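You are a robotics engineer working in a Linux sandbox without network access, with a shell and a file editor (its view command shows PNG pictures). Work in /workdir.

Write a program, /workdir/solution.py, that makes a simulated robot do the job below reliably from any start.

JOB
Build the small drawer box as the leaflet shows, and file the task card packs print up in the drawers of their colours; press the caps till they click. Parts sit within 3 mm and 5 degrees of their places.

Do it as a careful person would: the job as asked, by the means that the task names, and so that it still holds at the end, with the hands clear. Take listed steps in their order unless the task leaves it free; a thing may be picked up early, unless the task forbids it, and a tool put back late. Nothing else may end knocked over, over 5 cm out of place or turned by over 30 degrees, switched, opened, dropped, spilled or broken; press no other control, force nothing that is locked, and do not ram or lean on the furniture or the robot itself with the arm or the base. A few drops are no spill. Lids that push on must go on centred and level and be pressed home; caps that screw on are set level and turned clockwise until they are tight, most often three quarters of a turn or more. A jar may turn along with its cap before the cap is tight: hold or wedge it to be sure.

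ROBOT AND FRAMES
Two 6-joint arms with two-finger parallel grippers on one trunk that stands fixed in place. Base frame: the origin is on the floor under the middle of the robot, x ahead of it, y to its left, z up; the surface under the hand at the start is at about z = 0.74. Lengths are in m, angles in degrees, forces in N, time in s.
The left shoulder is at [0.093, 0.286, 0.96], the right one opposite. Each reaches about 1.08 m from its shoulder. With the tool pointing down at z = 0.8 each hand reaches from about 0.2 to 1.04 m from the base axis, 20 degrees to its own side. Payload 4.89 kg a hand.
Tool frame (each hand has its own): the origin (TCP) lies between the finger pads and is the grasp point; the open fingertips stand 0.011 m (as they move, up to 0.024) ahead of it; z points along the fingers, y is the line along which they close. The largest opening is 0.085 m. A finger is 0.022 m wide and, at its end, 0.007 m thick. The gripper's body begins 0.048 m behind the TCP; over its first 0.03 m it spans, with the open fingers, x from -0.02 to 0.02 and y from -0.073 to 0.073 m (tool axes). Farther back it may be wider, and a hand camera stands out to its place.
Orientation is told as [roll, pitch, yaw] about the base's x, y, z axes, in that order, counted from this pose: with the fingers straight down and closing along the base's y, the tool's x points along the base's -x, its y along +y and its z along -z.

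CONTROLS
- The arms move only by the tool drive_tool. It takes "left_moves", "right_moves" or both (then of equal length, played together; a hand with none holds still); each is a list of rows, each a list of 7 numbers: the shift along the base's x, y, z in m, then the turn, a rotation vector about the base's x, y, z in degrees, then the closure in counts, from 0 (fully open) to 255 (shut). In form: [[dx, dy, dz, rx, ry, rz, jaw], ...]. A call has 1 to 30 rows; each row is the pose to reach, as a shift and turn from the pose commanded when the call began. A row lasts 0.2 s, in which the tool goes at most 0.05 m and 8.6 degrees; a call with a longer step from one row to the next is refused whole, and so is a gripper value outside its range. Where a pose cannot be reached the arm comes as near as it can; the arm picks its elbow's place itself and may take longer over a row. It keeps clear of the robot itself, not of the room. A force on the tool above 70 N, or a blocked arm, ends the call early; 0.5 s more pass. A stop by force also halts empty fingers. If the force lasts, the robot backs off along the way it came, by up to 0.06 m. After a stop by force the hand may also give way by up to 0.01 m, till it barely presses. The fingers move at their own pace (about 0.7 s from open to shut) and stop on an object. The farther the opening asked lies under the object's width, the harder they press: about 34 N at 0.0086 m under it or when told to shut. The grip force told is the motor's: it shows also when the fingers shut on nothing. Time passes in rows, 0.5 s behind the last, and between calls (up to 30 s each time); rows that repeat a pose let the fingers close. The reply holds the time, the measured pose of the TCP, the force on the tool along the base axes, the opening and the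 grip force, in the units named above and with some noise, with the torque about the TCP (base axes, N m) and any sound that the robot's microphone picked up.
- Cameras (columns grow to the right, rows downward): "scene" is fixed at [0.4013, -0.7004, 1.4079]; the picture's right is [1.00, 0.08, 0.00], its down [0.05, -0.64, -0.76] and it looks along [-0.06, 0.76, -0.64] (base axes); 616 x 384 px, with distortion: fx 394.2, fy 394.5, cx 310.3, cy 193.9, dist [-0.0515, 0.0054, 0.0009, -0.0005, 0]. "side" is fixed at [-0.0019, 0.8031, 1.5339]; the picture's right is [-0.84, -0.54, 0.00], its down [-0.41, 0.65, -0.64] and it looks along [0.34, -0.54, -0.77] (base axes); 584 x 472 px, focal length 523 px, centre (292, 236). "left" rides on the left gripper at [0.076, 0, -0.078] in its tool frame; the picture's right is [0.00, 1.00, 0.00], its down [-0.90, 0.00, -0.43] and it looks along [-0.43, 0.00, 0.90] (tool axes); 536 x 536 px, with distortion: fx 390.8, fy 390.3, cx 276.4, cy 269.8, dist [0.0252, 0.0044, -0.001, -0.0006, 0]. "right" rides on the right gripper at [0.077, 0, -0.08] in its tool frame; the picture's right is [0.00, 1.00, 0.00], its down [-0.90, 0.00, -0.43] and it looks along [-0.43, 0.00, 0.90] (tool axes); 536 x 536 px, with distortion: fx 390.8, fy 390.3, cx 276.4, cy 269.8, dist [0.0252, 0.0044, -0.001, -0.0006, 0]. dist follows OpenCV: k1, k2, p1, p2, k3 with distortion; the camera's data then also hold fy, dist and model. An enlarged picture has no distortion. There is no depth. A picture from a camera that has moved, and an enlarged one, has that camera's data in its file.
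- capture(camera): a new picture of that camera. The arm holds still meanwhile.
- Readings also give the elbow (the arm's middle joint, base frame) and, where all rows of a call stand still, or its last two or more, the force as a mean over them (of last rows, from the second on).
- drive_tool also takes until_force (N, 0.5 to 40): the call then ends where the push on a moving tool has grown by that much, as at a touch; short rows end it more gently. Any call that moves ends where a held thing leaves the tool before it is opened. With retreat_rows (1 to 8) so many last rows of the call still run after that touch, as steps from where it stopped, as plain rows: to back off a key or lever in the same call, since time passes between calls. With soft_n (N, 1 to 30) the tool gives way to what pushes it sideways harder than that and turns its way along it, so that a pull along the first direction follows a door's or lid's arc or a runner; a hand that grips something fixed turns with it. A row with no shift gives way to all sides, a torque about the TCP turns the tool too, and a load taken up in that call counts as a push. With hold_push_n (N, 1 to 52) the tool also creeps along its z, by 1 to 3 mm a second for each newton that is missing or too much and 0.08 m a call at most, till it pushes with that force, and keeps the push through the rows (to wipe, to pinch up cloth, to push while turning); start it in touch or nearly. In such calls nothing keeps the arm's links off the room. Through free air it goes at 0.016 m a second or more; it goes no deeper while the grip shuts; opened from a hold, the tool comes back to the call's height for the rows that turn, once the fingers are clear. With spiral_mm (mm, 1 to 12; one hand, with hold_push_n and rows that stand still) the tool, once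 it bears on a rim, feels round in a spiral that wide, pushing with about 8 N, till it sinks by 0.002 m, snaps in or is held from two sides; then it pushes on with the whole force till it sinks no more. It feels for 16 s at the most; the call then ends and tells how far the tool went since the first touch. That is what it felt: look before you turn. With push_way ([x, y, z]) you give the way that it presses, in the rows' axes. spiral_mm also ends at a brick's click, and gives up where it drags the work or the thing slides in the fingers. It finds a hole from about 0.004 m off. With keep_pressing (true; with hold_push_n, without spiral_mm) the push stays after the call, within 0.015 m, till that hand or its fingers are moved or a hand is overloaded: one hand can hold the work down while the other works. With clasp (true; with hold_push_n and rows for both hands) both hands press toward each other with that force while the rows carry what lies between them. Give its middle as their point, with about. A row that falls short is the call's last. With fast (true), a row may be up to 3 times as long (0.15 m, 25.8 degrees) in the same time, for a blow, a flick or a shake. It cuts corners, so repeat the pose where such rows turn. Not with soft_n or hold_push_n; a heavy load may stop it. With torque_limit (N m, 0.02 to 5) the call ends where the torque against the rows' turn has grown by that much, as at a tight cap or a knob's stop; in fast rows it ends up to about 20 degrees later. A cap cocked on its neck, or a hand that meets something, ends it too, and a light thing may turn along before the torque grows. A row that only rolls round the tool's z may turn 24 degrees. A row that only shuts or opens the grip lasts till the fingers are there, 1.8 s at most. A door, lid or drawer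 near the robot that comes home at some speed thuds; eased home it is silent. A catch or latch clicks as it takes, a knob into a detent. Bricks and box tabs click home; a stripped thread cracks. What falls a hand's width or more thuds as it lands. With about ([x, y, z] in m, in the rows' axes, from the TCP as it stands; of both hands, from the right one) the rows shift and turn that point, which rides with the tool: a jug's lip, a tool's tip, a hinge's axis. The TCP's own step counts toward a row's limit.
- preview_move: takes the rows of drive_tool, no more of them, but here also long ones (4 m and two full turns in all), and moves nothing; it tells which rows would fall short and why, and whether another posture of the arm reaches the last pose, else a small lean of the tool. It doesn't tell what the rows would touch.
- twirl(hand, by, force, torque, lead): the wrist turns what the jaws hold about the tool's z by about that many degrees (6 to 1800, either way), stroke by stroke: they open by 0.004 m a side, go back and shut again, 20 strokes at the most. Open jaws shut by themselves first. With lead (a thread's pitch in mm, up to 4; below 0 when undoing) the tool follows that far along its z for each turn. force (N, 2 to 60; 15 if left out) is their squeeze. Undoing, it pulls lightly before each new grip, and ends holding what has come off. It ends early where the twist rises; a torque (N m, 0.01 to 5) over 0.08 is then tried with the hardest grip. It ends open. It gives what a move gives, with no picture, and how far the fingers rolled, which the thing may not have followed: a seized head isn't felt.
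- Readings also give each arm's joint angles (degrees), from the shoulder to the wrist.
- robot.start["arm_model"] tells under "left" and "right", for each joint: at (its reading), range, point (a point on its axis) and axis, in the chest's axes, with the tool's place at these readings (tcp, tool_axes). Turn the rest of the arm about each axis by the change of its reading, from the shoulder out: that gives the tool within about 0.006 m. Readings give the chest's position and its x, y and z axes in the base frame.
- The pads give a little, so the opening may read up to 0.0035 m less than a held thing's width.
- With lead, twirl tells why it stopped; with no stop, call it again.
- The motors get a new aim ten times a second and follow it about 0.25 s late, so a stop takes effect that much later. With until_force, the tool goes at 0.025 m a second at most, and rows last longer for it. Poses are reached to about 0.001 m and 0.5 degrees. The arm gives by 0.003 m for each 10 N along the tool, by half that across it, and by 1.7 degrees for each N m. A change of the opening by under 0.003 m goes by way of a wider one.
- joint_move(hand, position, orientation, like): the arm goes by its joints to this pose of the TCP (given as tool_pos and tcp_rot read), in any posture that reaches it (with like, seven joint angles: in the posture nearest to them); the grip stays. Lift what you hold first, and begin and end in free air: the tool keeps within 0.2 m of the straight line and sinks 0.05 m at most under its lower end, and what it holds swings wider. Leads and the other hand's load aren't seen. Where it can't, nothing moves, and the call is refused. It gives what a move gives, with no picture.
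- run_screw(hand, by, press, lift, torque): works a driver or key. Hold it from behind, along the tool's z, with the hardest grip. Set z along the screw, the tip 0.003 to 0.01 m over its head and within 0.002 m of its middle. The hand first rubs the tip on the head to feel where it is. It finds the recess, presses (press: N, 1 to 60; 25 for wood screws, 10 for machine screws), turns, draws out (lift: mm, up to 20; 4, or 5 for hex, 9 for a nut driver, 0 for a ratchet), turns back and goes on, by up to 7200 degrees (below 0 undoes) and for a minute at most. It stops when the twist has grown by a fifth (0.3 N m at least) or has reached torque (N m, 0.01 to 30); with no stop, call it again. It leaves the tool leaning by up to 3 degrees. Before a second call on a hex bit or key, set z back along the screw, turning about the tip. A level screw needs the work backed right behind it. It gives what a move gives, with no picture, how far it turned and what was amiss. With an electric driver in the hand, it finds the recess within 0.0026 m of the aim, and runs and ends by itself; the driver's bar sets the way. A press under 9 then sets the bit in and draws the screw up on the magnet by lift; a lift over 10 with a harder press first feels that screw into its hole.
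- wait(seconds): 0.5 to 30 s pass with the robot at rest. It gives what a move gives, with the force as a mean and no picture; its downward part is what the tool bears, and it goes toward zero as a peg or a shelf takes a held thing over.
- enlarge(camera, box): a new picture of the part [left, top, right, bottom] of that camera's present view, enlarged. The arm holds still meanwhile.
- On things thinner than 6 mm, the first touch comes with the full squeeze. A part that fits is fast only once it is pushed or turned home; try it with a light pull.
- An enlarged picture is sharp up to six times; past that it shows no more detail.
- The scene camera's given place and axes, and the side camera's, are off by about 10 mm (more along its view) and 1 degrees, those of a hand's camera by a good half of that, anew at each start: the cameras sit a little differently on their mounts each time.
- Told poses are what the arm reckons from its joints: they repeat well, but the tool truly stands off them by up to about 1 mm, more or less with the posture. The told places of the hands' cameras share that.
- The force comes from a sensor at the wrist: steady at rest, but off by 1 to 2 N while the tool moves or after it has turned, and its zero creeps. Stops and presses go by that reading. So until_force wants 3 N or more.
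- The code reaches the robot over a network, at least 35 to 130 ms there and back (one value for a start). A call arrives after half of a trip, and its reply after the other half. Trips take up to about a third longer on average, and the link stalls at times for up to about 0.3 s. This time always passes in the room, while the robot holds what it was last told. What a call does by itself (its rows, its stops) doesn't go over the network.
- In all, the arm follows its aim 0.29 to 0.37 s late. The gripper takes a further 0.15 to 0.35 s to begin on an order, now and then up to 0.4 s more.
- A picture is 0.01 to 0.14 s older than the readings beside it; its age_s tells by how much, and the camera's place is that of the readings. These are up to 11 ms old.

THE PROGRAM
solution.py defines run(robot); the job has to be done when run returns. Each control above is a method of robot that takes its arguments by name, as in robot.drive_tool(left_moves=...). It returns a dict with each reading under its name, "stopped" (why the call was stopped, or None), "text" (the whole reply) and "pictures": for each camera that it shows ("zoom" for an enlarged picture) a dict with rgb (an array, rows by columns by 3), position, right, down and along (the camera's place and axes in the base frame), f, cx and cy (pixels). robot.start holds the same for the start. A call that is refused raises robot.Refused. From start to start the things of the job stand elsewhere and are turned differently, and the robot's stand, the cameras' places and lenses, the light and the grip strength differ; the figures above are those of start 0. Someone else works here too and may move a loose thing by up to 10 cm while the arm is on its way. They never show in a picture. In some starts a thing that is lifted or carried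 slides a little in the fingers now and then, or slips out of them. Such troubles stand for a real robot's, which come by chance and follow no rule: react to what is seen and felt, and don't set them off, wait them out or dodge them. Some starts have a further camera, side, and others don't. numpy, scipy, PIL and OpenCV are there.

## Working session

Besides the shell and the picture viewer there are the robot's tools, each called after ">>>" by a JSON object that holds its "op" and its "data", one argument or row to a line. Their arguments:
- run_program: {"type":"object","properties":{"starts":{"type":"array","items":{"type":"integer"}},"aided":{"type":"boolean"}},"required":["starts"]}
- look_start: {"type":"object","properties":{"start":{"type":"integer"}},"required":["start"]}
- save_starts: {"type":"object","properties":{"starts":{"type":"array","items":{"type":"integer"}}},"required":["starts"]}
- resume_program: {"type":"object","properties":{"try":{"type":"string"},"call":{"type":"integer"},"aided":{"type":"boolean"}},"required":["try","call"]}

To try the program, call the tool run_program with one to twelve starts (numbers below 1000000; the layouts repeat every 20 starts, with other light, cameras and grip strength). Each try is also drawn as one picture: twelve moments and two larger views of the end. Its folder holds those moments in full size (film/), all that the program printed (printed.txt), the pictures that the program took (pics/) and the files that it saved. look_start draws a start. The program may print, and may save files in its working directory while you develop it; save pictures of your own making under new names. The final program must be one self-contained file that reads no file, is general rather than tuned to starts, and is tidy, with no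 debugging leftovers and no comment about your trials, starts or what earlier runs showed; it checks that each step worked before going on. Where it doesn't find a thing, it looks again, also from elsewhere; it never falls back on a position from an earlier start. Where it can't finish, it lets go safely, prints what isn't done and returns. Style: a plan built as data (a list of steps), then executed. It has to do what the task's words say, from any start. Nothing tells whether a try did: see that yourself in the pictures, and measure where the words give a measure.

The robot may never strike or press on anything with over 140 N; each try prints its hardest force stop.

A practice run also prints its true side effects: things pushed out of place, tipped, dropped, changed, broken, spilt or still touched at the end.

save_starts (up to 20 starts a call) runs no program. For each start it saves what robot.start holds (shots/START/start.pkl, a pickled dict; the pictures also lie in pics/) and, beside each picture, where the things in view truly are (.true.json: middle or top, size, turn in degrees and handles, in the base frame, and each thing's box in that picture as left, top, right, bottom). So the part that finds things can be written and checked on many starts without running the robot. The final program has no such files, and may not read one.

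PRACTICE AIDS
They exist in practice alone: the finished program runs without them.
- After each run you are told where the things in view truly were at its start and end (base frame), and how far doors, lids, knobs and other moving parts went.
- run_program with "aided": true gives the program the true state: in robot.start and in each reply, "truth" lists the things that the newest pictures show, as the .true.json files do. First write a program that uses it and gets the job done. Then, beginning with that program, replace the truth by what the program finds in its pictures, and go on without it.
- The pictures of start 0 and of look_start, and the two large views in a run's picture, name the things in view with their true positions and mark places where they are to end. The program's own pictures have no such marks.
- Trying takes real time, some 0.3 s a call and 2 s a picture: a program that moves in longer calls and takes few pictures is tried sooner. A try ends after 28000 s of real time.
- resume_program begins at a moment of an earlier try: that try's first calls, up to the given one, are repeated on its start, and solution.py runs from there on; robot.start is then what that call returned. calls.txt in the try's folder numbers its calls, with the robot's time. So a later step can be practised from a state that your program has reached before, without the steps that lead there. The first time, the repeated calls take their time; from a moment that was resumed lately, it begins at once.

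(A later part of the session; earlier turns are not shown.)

View /workdir/v/m0.jpg

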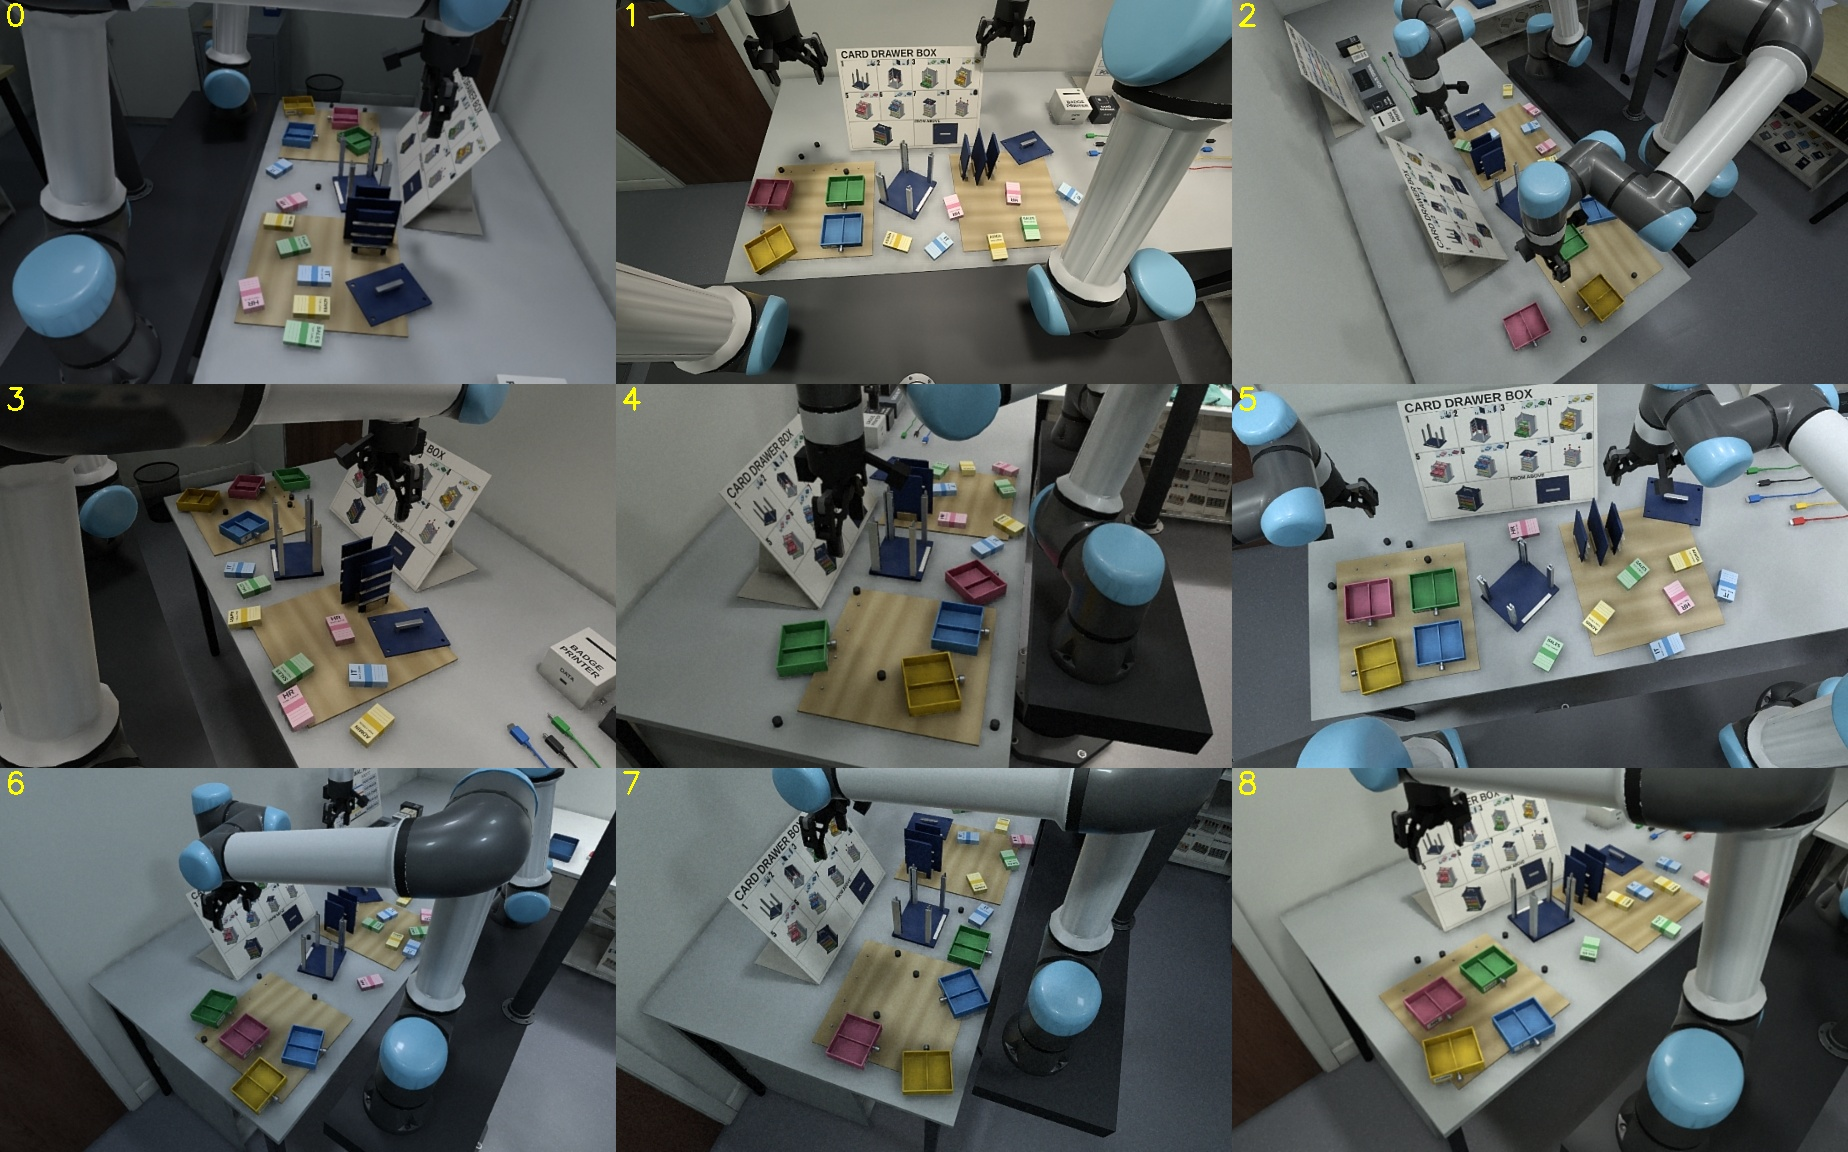

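View /workdir/v/m1.jpg

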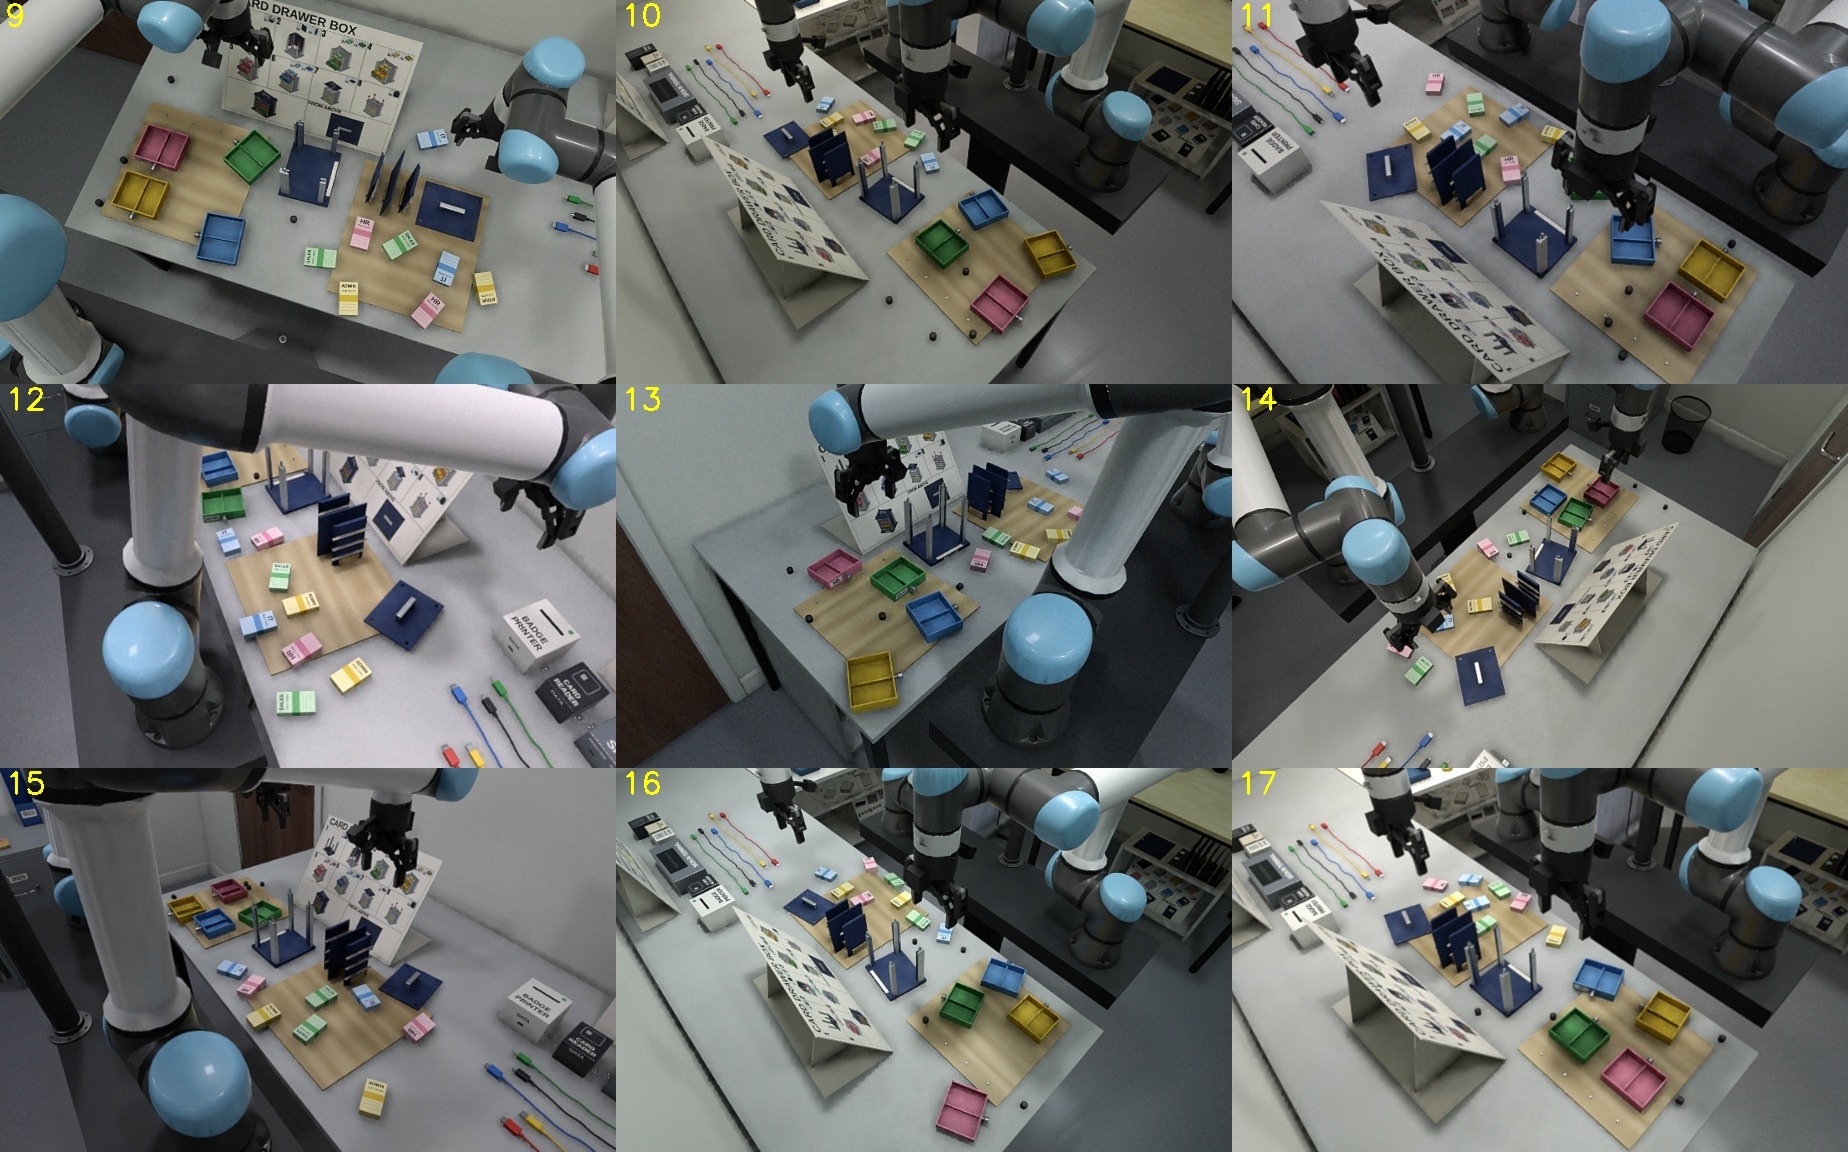

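```bash
cd /workdir; cat > tab.py <<'E'
import json
for s in range(20):
    T=json.load(open(f'shots/{s}/pics/000_scene.true.json'))['things']
    f=lambda t:'(%.3f,%.3f,%d,t%d)'%(t['centre'][0],t['centre'][1],t['yaw'],t['tilt'])
    print(s,'F',*[f(t) for t in T if 'frame' in t['name']],'P',*[f(t) for t in T if 'panel' in t['name']])
    print('   D',*[t['name'][0]+f(t) for t in T if 'card drawer' in t['name']], [t['name'] for t in T if not any(k in t['name'] for k in ('frame','panel','card drawer','pack'))])
E
python tab.py
cat > solution.py <<'E'
import numpy as np
from PIL import Image
def run(robot):
    for i,b in enumerate([[216,42,372,152],[220,58,296,94],[292,58,368,94],[224,90,298,124],[294,90,368,124],[228,116,368,152]]):
        r=robot.enlarge(camera='scene',box=b)
        p=r['pictures']['zoom']; print({a:(b if a!='rgb' else b.shape) for a,b in p.items()})
    print(r['text']); print(r.keys())
E
```

```text
0 F (0.466,0.110,-79,t0) P (0.485,-0.024,-90,t0) (0.485,-0.104,-90,t0) (0.485,-0.062,-90,t2)
   D g(0.459,0.341,-52,t0) y(0.260,0.545,12,t0) p(0.416,0.480,-90,t0) b(0.289,0.359,86,t0) []
1 F (0.417,-0.002,-32,t0) P (0.485,-0.174,-90,t0) (0.485,-0.254,-90,t0) (0.485,-0.212,-90,t2)
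   D g(0.416,0.180,-90,t0) y(0.265,0.370,123,t0) p(0.419,0.399,-96,t0) b(0.291,0.180,-90,t0) []
2 F (0.472,0.088,-77,t0) P (0.485,-0.074,-90,t0) (0.485,-0.154,-90,t0) (0.485,-0.112,-90,t2)
   D g(0.416,0.280,-90,t0) y(0.455,0.476,94,t0) p(0.663,0.432,174,t0) b(0.271,0.237,-19,t0) []
3 F (0.508,0.185,-108,t0) P (0.585,0.026,-90,t0) (0.585,-0.054,-90,t0) (0.585,-0.012,-90,t2)
   D g(0.684,0.568,84,t4) y(0.373,0.578,143,t0) p(0.533,0.577,52,t0) b(0.441,0.359,21,t0) []
4 F (0.461,0.180,-90,t0) P (0.485,0.026,-90,t0) (0.485,-0.054,-90,t0) (0.485,-0.012,-90,t2)
   D g(0.567,0.484,-71,t4) y(0.320,0.516,-69,t0) p(0.278,0.236,-46,t3) b(0.291,0.380,-90,t0) []
5 F (0.438,0.086,-53,t0) P (0.527,-0.071,-86,t0) (0.533,-0.151,-86,t0) (0.530,-0.109,-86,t2)
   D g(0.466,0.280,-90,t0) y(0.320,0.425,-173,t0) p(0.466,0.430,-90,t0) b(0.341,0.280,-90,t0) []
6 F (0.484,0.114,106,t0) P (0.535,-0.024,-90,t0) (0.535,-0.104,-90,t0) (0.535,-0.062,-90,t2)
   D g(0.604,0.462,-77,t5) y(0.339,0.562,-92,t6) p(0.466,0.480,-90,t0) b(0.321,0.409,-67,t0) []
7 F (0.418,0.149,-91,t0) P (0.485,-0.024,-90,t0) (0.485,-0.104,-90,t0) (0.485,-0.062,-90,t2)
   D g(0.261,0.190,-91,t0) y(0.269,0.538,20,t0) p(0.435,0.530,-92,t0) b(0.254,0.337,130,t0) []
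8 F (0.631,0.156,84,t0) P (0.635,0.026,-90,t0) (0.635,-0.054,-90,t0) (0.635,-0.012,-90,t2)
   D g(0.566,0.380,-90,t0) y(0.433,0.579,-113,t0) p(0.566,0.530,-90,t0) b(0.393,0.426,-101,t0) []
9 F (0.575,0.025,3,t0) P (0.585,-0.124,-90,t0) (0.585,-0.204,-90,t0) (0.585,-0.162,-90,t2)
   D g(0.573,0.176,154,t0) y(0.391,0.380,-90,t0) p(0.516,0.380,-90,t0) b(0.359,0.176,-172,t0) []
10 F (0.520,0.072,-81,t0) P (0.585,-0.074,-90,t0) (0.585,-0.154,-90,t0) (0.585,-0.112,-90,t2)
   D g(0.516,0.280,-90,t0) y(0.342,0.482,-114,t0) p(0.535,0.491,-175,t0) b(0.367,0.267,-15,t0) []
11 F (0.474,0.054,-90,t0) P (0.485,-0.124,-90,t0) (0.485,-0.204,-90,t0) (0.485,-0.162,-90,t2)
   D g(0.267,0.051,-139,t0) y(0.291,0.380,-90,t0) p(0.416,0.380,-90,t0) b(0.341,0.223,-144,t0) []
12 F (0.471,0.067,-176,t0) P (0.485,-0.124,-90,t0) (0.485,-0.204,-90,t0) (0.485,-0.162,-90,t2)
   D g(0.273,0.082,-12,t0) y(0.265,0.431,-72,t0) p(0.449,0.392,-94,t0) b(0.291,0.230,-90,t0) []
13 F (0.528,0.155,-96,t0) P (0.535,-0.024,-90,t0) (0.535,-0.104,-90,t0) (0.535,-0.062,-90,t2)
   D g(0.483,0.328,-89,t0) y(0.307,0.552,-34,t5) p(0.625,0.415,-87,t5) b(0.341,0.347,-17,t0) []
14 F (0.508,-0.006,-77,t0) P (0.532,-0.155,-88,t0) (0.535,-0.235,-88,t0) (0.533,-0.193,-88,t2)
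   D g(0.469,0.191,101,t0) y(0.291,0.328,89,t0) p(0.466,0.330,-90,t0) b(0.341,0.180,-90,t0) []
15 F (0.463,0.024,-177,t0) P (0.535,-0.124,-90,t0) (0.535,-0.204,-90,t0) (0.535,-0.162,-90,t2)
   D g(0.487,0.181,12,t0) y(0.306,0.353,-93,t0) p(0.466,0.380,-90,t0) b(0.342,0.230,-90,t0) []
16 F (0.512,0.069,81,t0) P (0.535,-0.074,-90,t0) (0.535,-0.154,-90,t0) (0.535,-0.112,-90,t2)
   D g(0.457,0.267,20,t0) y(0.341,0.430,-90,t0) p(0.652,0.470,-155,t3) b(0.297,0.289,-68,t0) []
17 F (0.514,0.050,-87,t0) P (0.535,-0.074,-90,t0) (0.535,-0.154,-90,t0) (0.535,-0.112,-90,t2)
   D g(0.482,0.277,-89,t0) y(0.319,0.371,9,t0) p(0.479,0.427,-89,t0) b(0.346,0.204,113,t0) []
18 F (0.583,0.200,-81,t0) P (0.635,0.026,-90,t0) (0.635,-0.054,-90,t0) (0.635,-0.012,-90,t2)
   D g(0.793,0.498,-177,t0) y(0.400,0.521,-54,t0) p(0.566,0.530,-90,t0) b(0.397,0.312,-104,t0) []
19 F (0.549,-0.034,-97,t0) P (0.535,-0.174,-90,t0) (0.535,-0.254,-90,t0) (0.535,-0.212,-90,t2)
   D g(0.455,0.160,-171,t0) y(0.334,0.363,-80,t0) p(0.466,0.330,-90,t0) b(0.311,0.174,166,t0) []
```

>>> {"op": "run_program", "data": {
  "starts": [1],
  "aided": true
}}

```text
start 1: the program ran to its end; ended at 1 s after 6 calls; force stops 0; side effects: none; picture: runs/003_start1/film.png
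truly, at the start (base frame, m): drawer box frame middle [0.417, -0.002, 0.818], turned -32.0 degrees; side panel middle [0.485, -0.174, 0.81], turned -90.0 degrees; side panel middle [0.485, -0.254, 0.81], turned -90.0 degrees; back panel middle [0.485, -0.212, 0.81], turned -90.0 degrees; green card drawer middle [0.416, 0.18, 0.76], turned -90.0 degrees; green task card pack middle [0.275, -0.333, 0.755], turned -92.0 degrees; green task card pack middle [0.28, -0.551, 0.749], turned 73.0 degrees; yellow card drawer middle [0.265, 0.37, 0.76], turned 123.0 degrees; yellow task card pack middle [0.261, 0.033, 0.749], turned -21.0 degrees; yellow task card pack middle [0.228, -0.23, 0.755], turned -87.0 degrees; pink card drawer middle [0.419, 0.399, 0.76], turned -96.0 degrees; pink task card pack middle [0.388, -0.31, 0.755], turned 81.0 degrees; pink task card pack middle [0.355, -0.129, 0.753], turned 100.0 degrees; blue card drawer middle [0.291, 0.18, 0.76], turned -90.0 degrees; blue task card pack middle [0.378, -0.485, 0.752], turned 136.0 degrees; blue task card pack middle [0.242, -0.076, 0.749], turned -142.0 degrees
truly, at the end (base frame, m): drawer box frame middle [0.417, -0.002, 0.818], turned -32.0 degrees; side panel middle [0.485, -0.174, 0.81], turned -90.0 degrees; side panel middle [0.485, -0.254, 0.81], turned -90.0 degrees; back panel middle [0.485, -0.212, 0.81], turned -90.0 degrees; green card drawer middle [0.416, 0.18, 0.76], turned -90.0 degrees; green task card pack middle [0.275, -0.333, 0.755], turned -92.0 degrees; green task card pack middle [0.28, -0.551, 0.749], turned 73.0 degrees; yellow card drawer middle [0.265, 0.37, 0.76], turned 123.0 degrees; yellow task card pack middle [0.261, 0.033, 0.749], turned -21.0 degrees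; yellow task card pack middle [0.228, -0.23, 0.755], turned -87.0 degrees; pink card drawer middle [0.419, 0.399, 0.76], turned -96.0 degrees; pink task card pack middle [0.388, -0.31, 0.755], turned 81.0 degrees; pink task card pack middle [0.355, -0.129, 0.753], turned 100.0 degrees; blue card drawer middle [0.291, 0.18, 0.76], turned -90.0 degrees; blue task card pack middle [0.378, -0.485, 0.752], turned 136.0 degrees; blue task card pack middle [0.242, -0.076, 0.749], turned -142.0 degrees
{'position': array([-0.0116, -0.006 ,  1.4769]), 'right': array([-0.0797, -0.9968,  0.    ]), 'down': array([-0.861 ,  0.0688, -0.504 ]), 'along': array([ 0.5024, -0.0402, -0.8637]), 'f': 956.2, 'cx': 364.6, 'cy': 527.6, 'age_s': 0.044, 'rgb': (385, 616, 3)}
{'position': array([-0.0117, -0.006 ,  1.4769]), 'right': array([-0.0797, -0.9968,  0.    ]), 'down': array([-0.861 ,  0.0688, -0.504 ]), 'along': array([ 0.5024, -0.0402, -0.8637]), 'f': 2233.4, 'cx': 730.1, 'cy': 1141.4, 'age_s': 0.034, 'rgb': (385, 616, 3)}
{'position': array([-0.0117, -0.006 ,  1.4769]), 'right': array([-0.0797, -0.9968,  0.    ]), 'down': array([-0.861 ,  0.0688, -0.504 ]), 'along': array([ 0.5024, -0.0402, -0.8637]), 'f': 2243.7, 'cx': 147.9, 'cy': 1144.4, 'age_s': 0.048, 'rgb': (385, 616, 3)}
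{'position': array([-0.0116, -0.006 ,  1.4769]), 'right': array([-0.0797, -0.9968,  0.    ]), 'down': array([-0.861 ,  0.0688, -0.504 ]), 'along': array([ 0.5024, -0.0402, -0.8637]), 'f': 2310.1, 'cx': 717.2, 'cy': 912.3, 'age_s': 0.038, 'rgb': (385, 616, 3)}
{'position': array([-0.0116, -0.006 ,  1.4769]), 'right': array([-0.0797, -0.9968,  0.    ]), 'down': array([-0.861 ,  0.0688, -0.504 ]), 'along': array([ 0.5024, -0.0402, -0.8637]), 'f': 2318.3, 'cx': 135.2, 'cy': 914.1, 'age_s': 0.028, 'rgb': (385, 616, 3)}
{'position': array([-0.0116, -0.006 ,  1.4769]), 'right': array([-0.0797, -0.9968,  0.    ]), 'down': array([-0.861 ,  0.0688, -0.504 ]), 'along': array([ 0.5024, -0.0402, -0.8637]), 'f': 1227.7, 'cx': 362.1, 'cy': 455.5, 'age_s': 0.048, 'rgb': (385, 616, 3)}
4.37 times; it has an f, cx and cy of its own
dict_keys(['stopped', 'text', '4.37 times; it has an f, cx and cy of its own', 'truth', 'pictures'])
```

```bash
cd /workdir; ls -R runs/003_start1; cat runs/003_start1/calls.txt; cat > grid.py <<'E'
import sys, cv2, numpy as np
# grid.py out ncols files...
out=sys.argv[1]; n=int(sys.argv[2]); fs=sys.argv[3:]
ims=[cv2.imread(f) for f in fs]
h=max(i.shape[0] for i in ims); w=max(i.shape[1] for i in ims)
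g=[]
for f,i in zip(fs,ims):
    c=np.zeros((h,w,3),np.uint8); c[:i.shape[0],:i.shape[1]]=i
    cv2.putText(c,f.split('/')[-1][:-4],(3,14),0,0.5,(0,255,255),1); g.append(c)
g+=[np.zeros_like(g[0])]*(-len(g)%n)
cv2.imwrite(out,np.vstack([np.hstack(g[i:i+n]) for i in range(0,len(g),n)]),[1,92])
E
python grid.py v/a.jpg 2 runs/003_start1/pics/*zoom.png
```

```text
runs/003_start1:
calls.txt
film
film.png
pics
printed.txt
solution.py

runs/003_start1/film:
00_0s.png
01_0s.png
02_0s.png
03_0s.png
04_0s.png
05_0s.png
06_1s.png
07_1s.png
08_1s.png
09_1s.png
10_1s.png
11_1s.png

runs/003_start1/pics:
000_left.json
000_left.png
000_right.json
000_right.png
000_scene.json
000_scene.png
000_side.json
000_side.png
001_zoom.json
001_zoom.png
002_zoom.json
002_zoom.png
003_zoom.json
003_zoom.png
004_zoom.json
004_zoom.png
005_zoom.json
005_zoom.png
006_zoom.json
006_zoom.png
1 0.1 s enlarge
2 0.2 s enlarge
3 0.2 s enlarge
4 0.3 s enlarge
5 0.4 s enlarge
6 0.6 s enlarge
```

View /workdir/v/a.jpg

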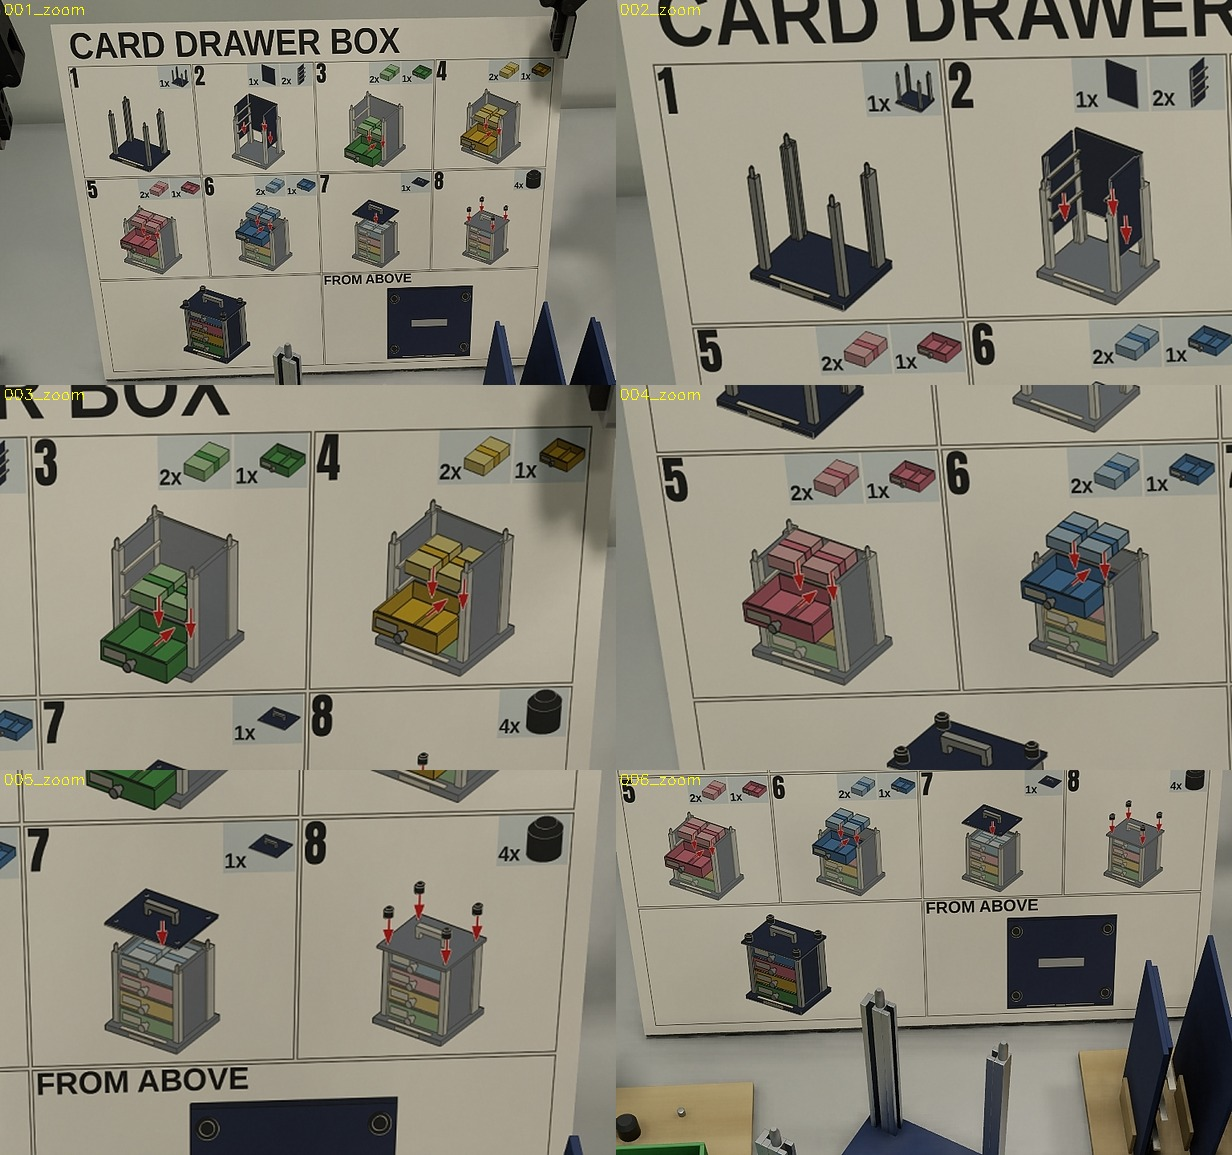

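```bash
cd /workdir; cat > x0.py <<'E'
import numpy as np, pickle, time, os
from scipy.spatial.transform import Rotation as Rot
R0=np.diag([-1.,1.,-1.])
def rpy(r,p,y): return Rot.from_euler('xyz',[r,p,y],degrees=True).as_matrix()@R0
class Arm:
    def __init__(s,robot,name):
        s.robot=robot; s.name=name; s.take(robot.start); s.p=s.mp.copy(); s.R=s.mR.copy(); s.jaw=0 if s.gap>0.08 else 255
    def take(s,r):
        n=s.name
        s.mp=np.array(r[n+'_tool_pos']); s.mR=rpy(*r[n+'_tcp_rot']); s.gap=r[n+'_finger_gap']; s.F=np.array(r[n+'_wrist_force']); s.last=r
    def rows(s,p=None,R=None,jaw=None,v=0.045,w=8,hold=0):
        p=s.p if p is None else np.array(p,float); R=s.R if R is None else R; jaw=s.jaw if jaw is None else jaw
        d=p-s.p; rv=Rot.from_matrix(R@s.R.T).as_rotvec(degrees=True)
        n=int(max(1,np.ceil(np.linalg.norm(d)/v),np.ceil(np.linalg.norm(rv)/w)))
        return [[*(d*k/n),*(rv*k/n),jaw] for k in list(range(1,n+1))+[n]*hold]
    def go(s,p=None,R=None,jaw=None,v=0.045,w=8,hold=0,**kw):
        p=s.p.copy() if p is None else np.array(p,float); R=s.R.copy() if R is None else R
        while True:
            rows=s.rows(p,R,jaw,v,w,hold); part=[[float(x) for x in r] for r in rows[:30]]
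            r=s.robot.drive_tool(**{s.name+'_moves':part},**kw); s.take(r); s.jaw=part[-1][6]
            if r['stopped']:
                print('STOP',r['stopped']); s.p=s.mp.copy(); s.R=s.mR.copy(); return r
            s.p=s.p+part[-1][:3]; s.R=Rot.from_rotvec(part[-1][3:6],degrees=True).as_matrix()@s.R
            if len(rows)<=30: return r
    def look(s,target,dist,R):
        c=np.array([0.076,0,-0.078]); a=np.array([-0.43,0,0.903]); up=np.array([0.903,0,0.43])
        d=a+0.15*up; d/=np.linalg.norm(d)
        return s.go(np.array(target)-R@(c+d*dist),R,hold=1)
SHOTS=[]
def snap(arm,target=None,half=None):
    if target is None:
        r=arm.robot.capture(camera=arm.name); p=r['pictures'][arm.name]
    else:
        q=arm.mR.T@(np.array(target)-arm.mp)-[0.076,0,-0.078]
        z=q@[-0.43,0,0.903]; u=276.4+390.8*q[1]/z; v=269.8+390.8*(q@[-0.903,0,-0.43])/z
        u=np.clip(u,half,536-half); v=np.clip(v,half,536-half)
        r=arm.robot.enlarge(camera=arm.name,box=[int(u-half),int(v-half),int(u+half),int(v+half)]); p=r['pictures']['zoom']
    p=dict(p); p.update(arm=arm.name,tp=arm.mp.copy(),tR=arm.mR.copy(),truth=r.get('truth'),text=r['text']); SHOTS.append(p); return p
def save(): pickle.dump(SHOTS,open('shots.pkl','wb'))
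E
cat x0.py > solution.py; cat >> solution.py <<'E'
def run(robot):
    print(os.getcwd(), os.listdir('.'), os.path.exists('/workdir/x0.py'))
    L=Arm(robot,'left'); R=Arm(robot,'right')
    t=time.time()
    r=R.go([0.45,-0.4,1.1]); print(r['text'],list(r['pictures']),time.time()-t)
    F=np.array([0.461,0.18,0.83])
    for o,d in [((0,25,0),0.33),((0,0,0),0.33),((0,-25,0),0.33),((0,0,-60),0.33),((0,0,60),0.33),((0,25,-90),0.33)]:
        r=L.look(F,d,rpy(*o)); print(L.p,L.mp,r['t'])
        p=snap(L)
    print(p['text'])
    L.look(F,0.28,rpy(0,20,0)); snap(L)
    for dx in (-0.048,0.048):
        for dy in (-0.058,0.058):
            snap(L,[0.461+dx,0.18+dy,0.885],45)
    L.look(F,0.30,rpy(0,-15,-20)); snap(L)
    for dx in (-0.048,0.048):
        for dy in (-0.058,0.058):
            snap(L,[0.461+dx,0.18+dy,0.885],45)
    D=[0.291,0.38,0.76]
    for o in [(0,30,0),(0,-15,0),(0,0,-70)]:
        L.look(D,0.3,rpy(*o)); snap(L); snap(L,D,110)
    L.go([0.45,0.55,1.1],rpy(0,0,0))
    P=[0.485,-0.012,0.81]
    for o in [(0,30,0),(0,-20,0),(0,-10,40),(0,-10,90),(0,0,-35)]:
        R.look(P,0.33,rpy(*o)); snap(R); snap(R,P,130)
    R.go([0.45,-0.15,1.05],rpy(0,25,0)); snap(R)
    R.go([0.35,-0.15,1.05],rpy(0,25,0)); snap(R)
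    save(); print(time.time()-t)
E
```

```text
(no output)
```

>>> {"op": "run_program", "data": {
  "starts": [4],
  "aided": true
}}

```text
start 4: the program ran to its end; ended at 56 s after 54 calls; force stops 0; side effects: none; picture: runs/004_start4/film.png
truly, at the start (base frame, m): drawer box frame middle [0.461, 0.18, 0.818], turned -90.0 degrees; side panel middle [0.485, 0.026, 0.81], turned -90.0 degrees; side panel middle [0.485, -0.054, 0.81], turned -90.0 degrees; back panel middle [0.485, -0.012, 0.81], turned -90.0 degrees; green card drawer middle [0.567, 0.484, 0.758], turned -71.0 degrees; green task card pack middle [0.252, -0.161, 0.755], turned 26.0 degrees; green task card pack middle [0.451, -0.221, 0.755], turned 167.0 degrees; yellow card drawer middle [0.32, 0.516, 0.76], turned -69.0 degrees; yellow task card pack middle [0.228, 0.013, 0.755], turned -126.0 degrees; yellow task card pack middle [0.371, -0.256, 0.754], turned 15.0 degrees; pink card drawer middle [0.278, 0.236, 0.757], turned -46.0 degrees; pink task card pack middle [0.259, -0.277, 0.752], turned -122.0 degrees; pink task card pack middle [0.37, 0.019, 0.755], turned -88.0 degrees; blue card drawer middle [0.291, 0.38, 0.76], turned -90.0 degrees; blue task card pack middle [0.419, -0.12, 0.755], turned 108.0 degrees; blue task card pack middle [0.272, 0.104, 0.749], turned 137.0 degrees
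truly, at the end (base frame, m): drawer box frame middle [0.461, 0.18, 0.818], turned -90.0 degrees; side panel middle [0.485, 0.026, 0.81], turned -90.0 degrees; side panel middle [0.485, -0.054, 0.81], turned -90.0 degrees; back panel middle [0.485, -0.012, 0.81], turned -90.0 degrees; green card drawer middle [0.567, 0.484, 0.758], turned -71.0 degrees; green task card pack middle [0.252, -0.161, 0.755], turned 26.0 degrees; green task card pack middle [0.451, -0.221, 0.755], turned 167.0 degrees; yellow card drawer middle [0.32, 0.516, 0.76], turned -69.0 degrees; yellow task card pack middle [0.228, 0.013, 0.755], turned -126.0 degrees; yellow task card pack middle [0.371, -0.256, 0.754], turned 15.0 degrees; pink card drawer middle [0.278, 0.236, 0.757], turned -46.0 degrees; pink task card pack middle [0.259, -0.277, 0.752], turned -122.0 degrees; pink task card pack middle [0.37, 0.019, 0.755], turned -88.0 degrees; blue card drawer middle [0.291, 0.38, 0.76], turned -90.0 degrees; blue task card pack middle [0.419, -0.12, 0.755], turned 108.0 degrees; blue task card pack middle [0.272, 0.104, 0.749], turned 137.0 degrees
/workdir/runs/004_start4 ['.link', 'solution.py', 'printed.txt', 'pics'] True
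t: 2.6
left_tool_pos: [0.462, 0.4786, 1.0383]
left_tcp_rot: [0.0, -0.1, 0.0]
left_wrist_force: [-0.1, 0.5, 0.2]
left_ft_torque: [-0.07, -0.03, 0.01]
left_finger_gap: 0.0853
left_grasp_force: 0.0
left_joint angles: [-27.6, -13.3, 0.0, 117.1, 103.8, 90.0, -27.6]
left_elbow: [-0.023, 0.369, 1.3741]
right_tool_pos: [0.4492, -0.3998, 1.0997]
right_tcp_rot: [0.1, -0.1, 0.0]
right_wrist_force: [-0.1, 0.1, -0.5]
right_ft_torque: [-0.02, 0.01, -0.01]
right_finger_gap: 0.0853
right_grasp_force: 0.1
right_joint angles: [-17.2, -17.2, 0.0, 110.8, 93.6, 89.8, -17.2]
right_elbow: [-0.058, -0.3759, 1.366]
right joints allow a turn about the tool's z of: [190.0, -150.0]
chest position: [0.0, 0.0001, 0.9599]
chest axes: [[1.0, -0.0001, 0.0], [0.0001, 1.0, 0.0], [0.0, 0.0, 1.0]] [] 2.6053547859191895
[0.54322679 0.18       1.0539232 ] [0.5426 0.1799 1.0535] 5.0
[0.44088875 0.18       1.06769388] [0.4409 0.1802 1.0679] 6.8
[0.34231924 0.18       1.03692444] [0.3423 0.1798 1.037 ] 8.7
[0.45094438 0.19741685 1.06769388] [0.451  0.1975 1.0676] 11.6
[0.45094438 0.16258315 1.06769388] [0.451  0.1626 1.0677] 15.6
[0.461      0.09777321 1.0539232 ] [0.4614 0.098  1.0541] 20.5
taken
76.60389041900635
```

```bash
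cd /workdir; ls runs/004_start4/pics/*.png | tr '\n' ' ' | sed 's#runs/004_start4/pics/##g'; F=(runs/004_start4/pics/*.png); python grid.py v/a.jpg 3 ${F[@]:4:6}; python grid.py v/b.jpg 3 ${F[@]:11:9}
```

```text
000_left.png 000_right.png 000_scene.png 000_side.png 003_left.png 006_left.png 008_left.png 011_left.png 013_left.png 016_left.png 018_left.png 019_zoom.png 020_zoom.png 021_zoom.png 022_zoom.png 025_left.png 026_zoom.png 027_zoom.png 028_zoom.png 029_zoom.png 031_left.png 032_zoom.png 034_left.png 036_zoom.png 038_left.png 039_zoom.png 043_right.png 044_zoom.png 047_right.png 048_zoom.png 050_right.png 051_zoom.png 053_right.png 054_zoom.png 057_right.png 058_zoom.png 061_right.png 063_right.png 
```

View /workdir/v/a.jpg

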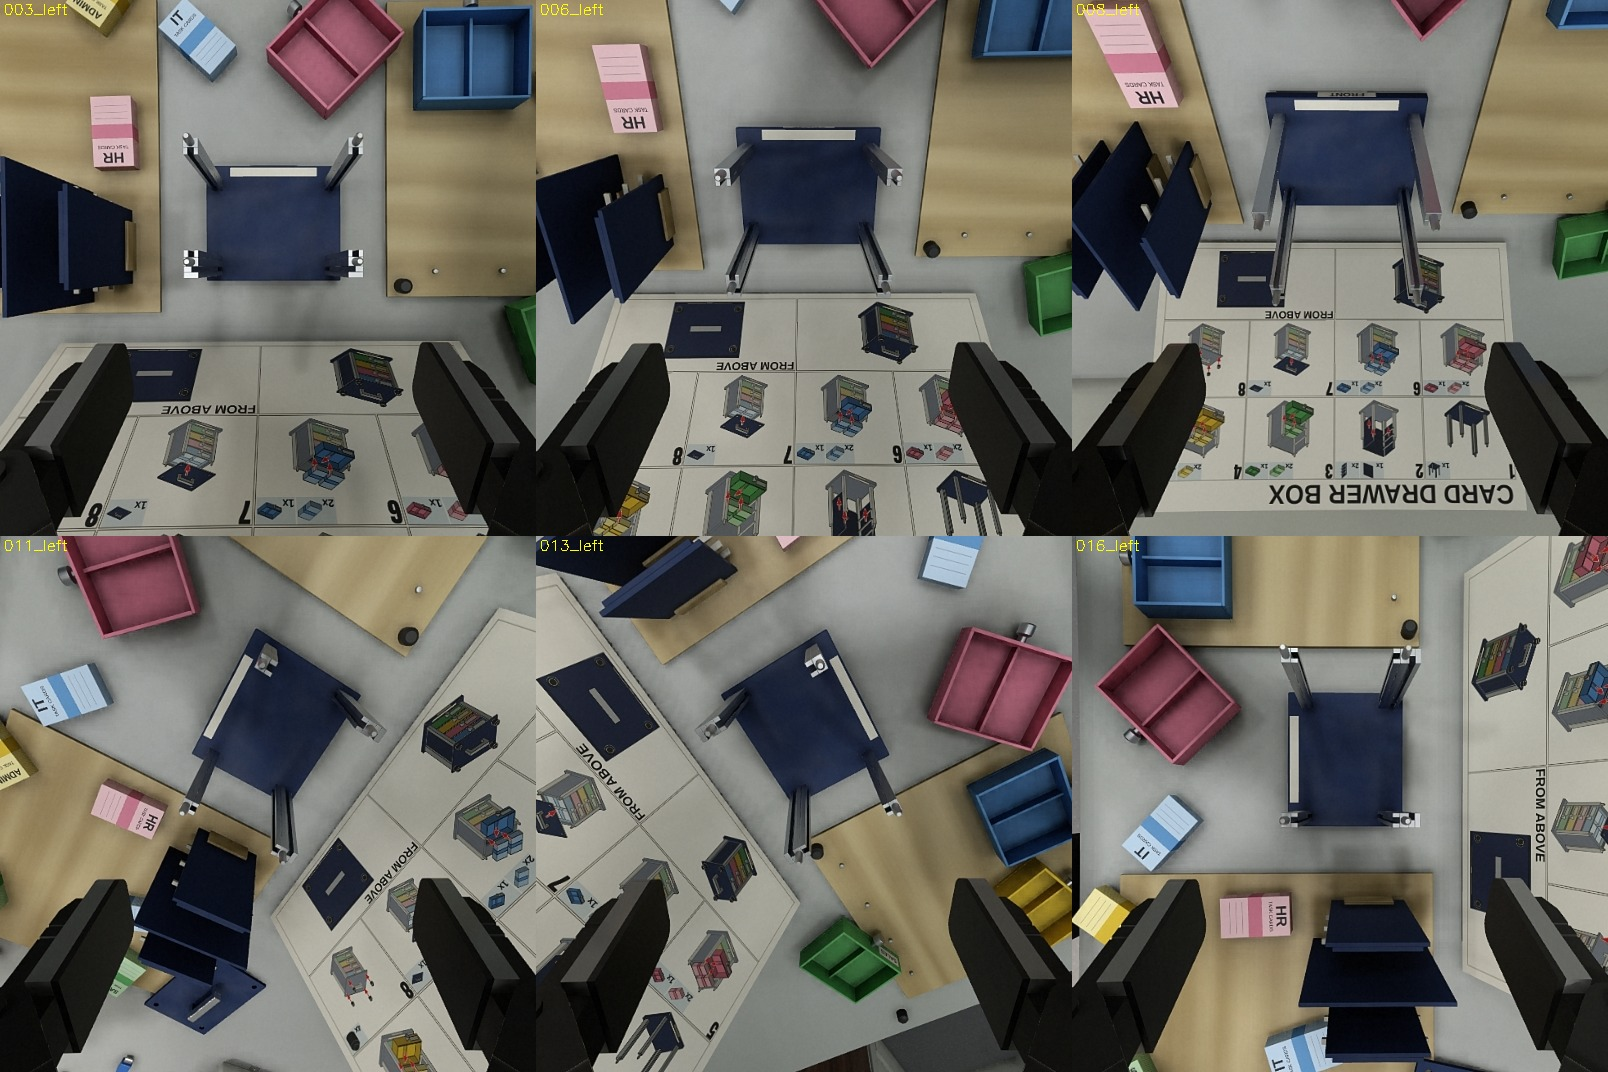

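View /workdir/v/b.jpg

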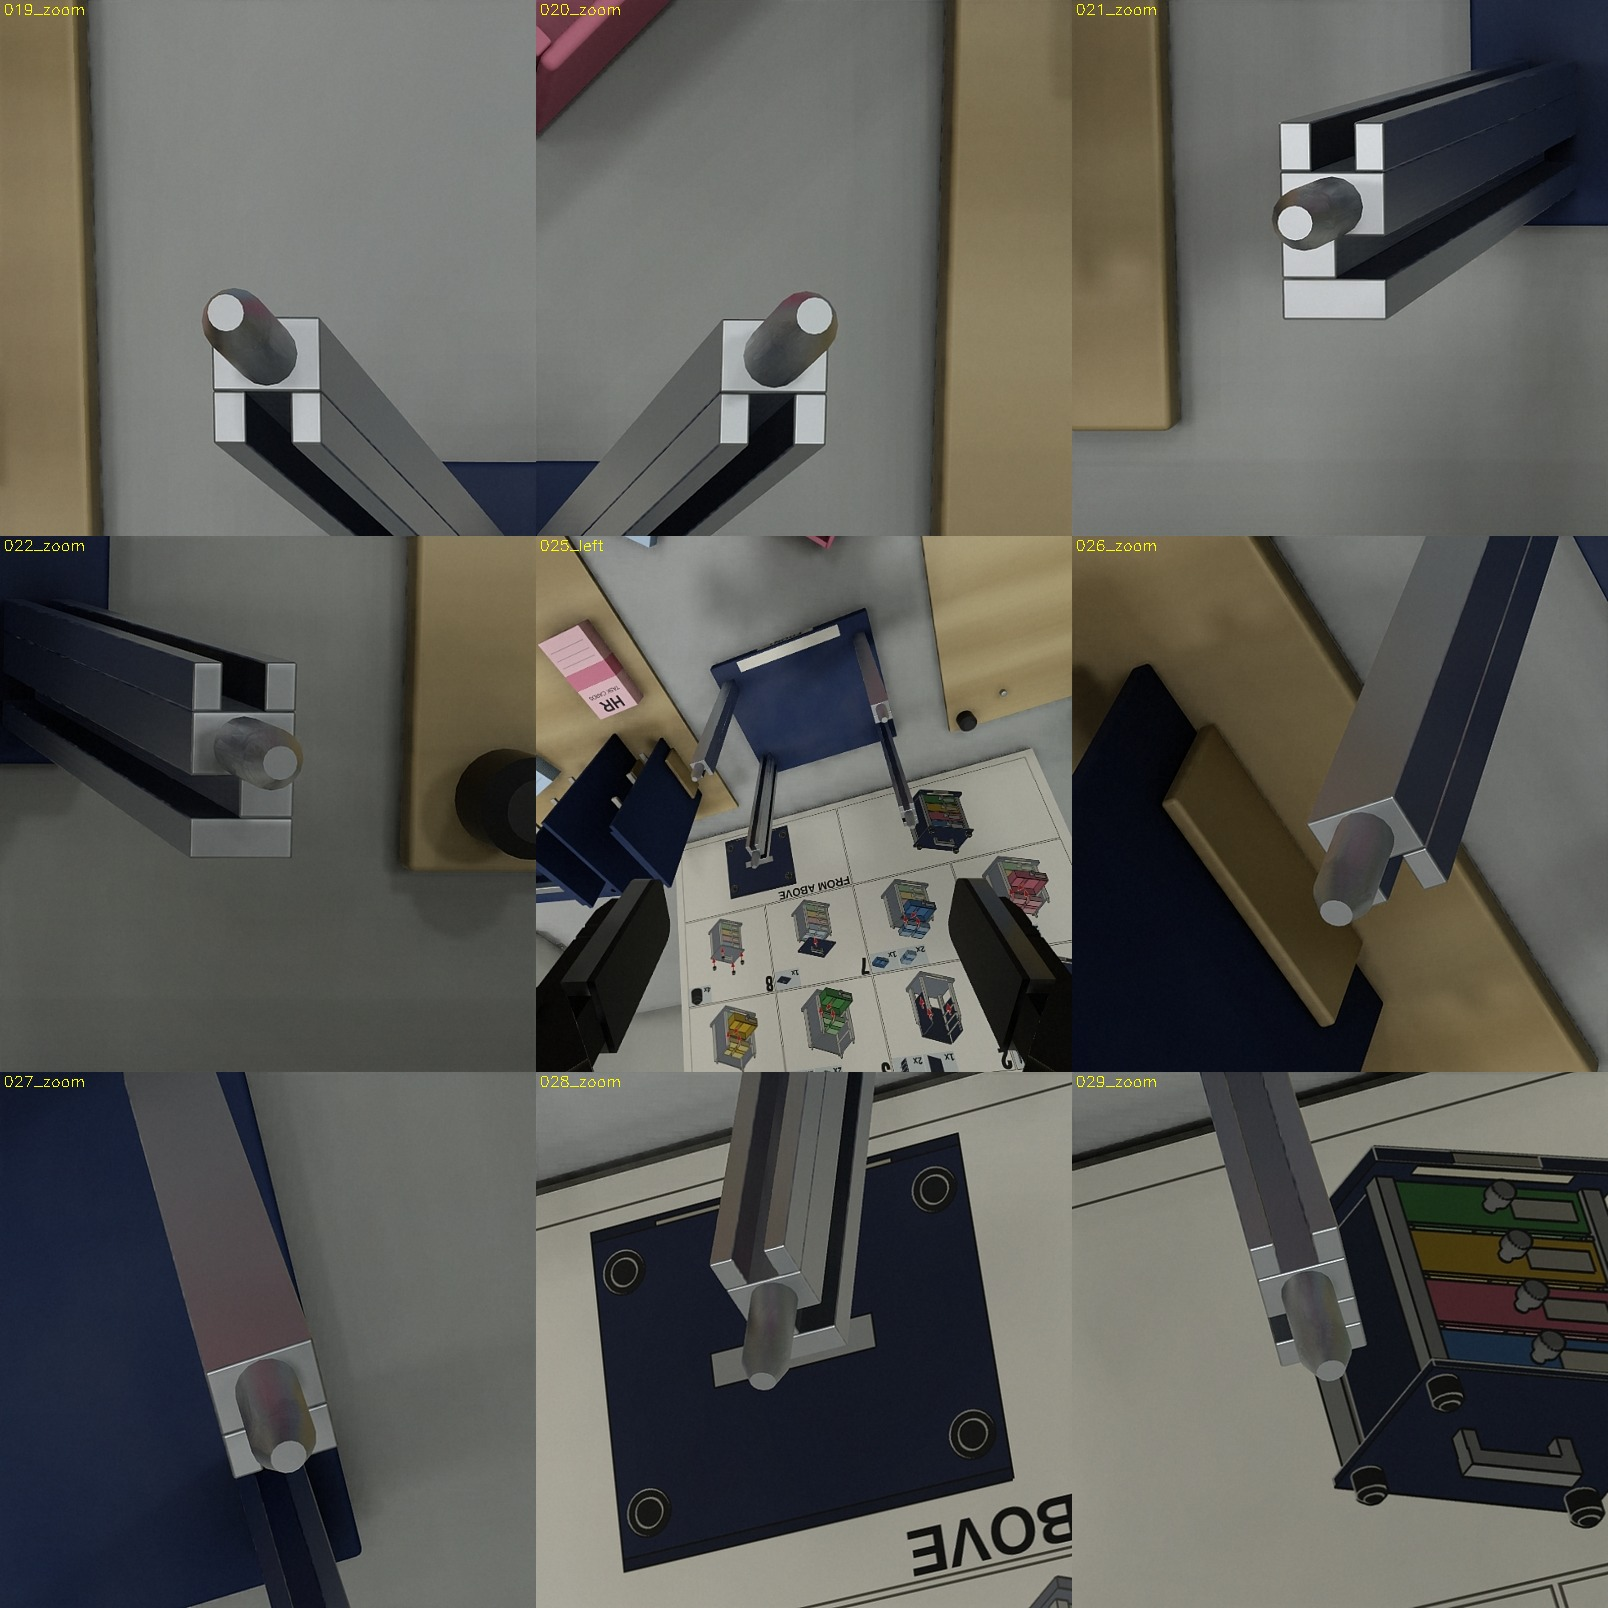

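```bash
cd /workdir; P=runs/004_start4/pics; python grid.py v/a.jpg 3 $P/032_zoom.png $P/036_zoom.png $P/039_zoom.png $P/044_zoom.png $P/048_zoom.png $P/051_zoom.png $P/054_zoom.png $P/058_zoom.png $P/061_right.png
```

```text
(no output)
```

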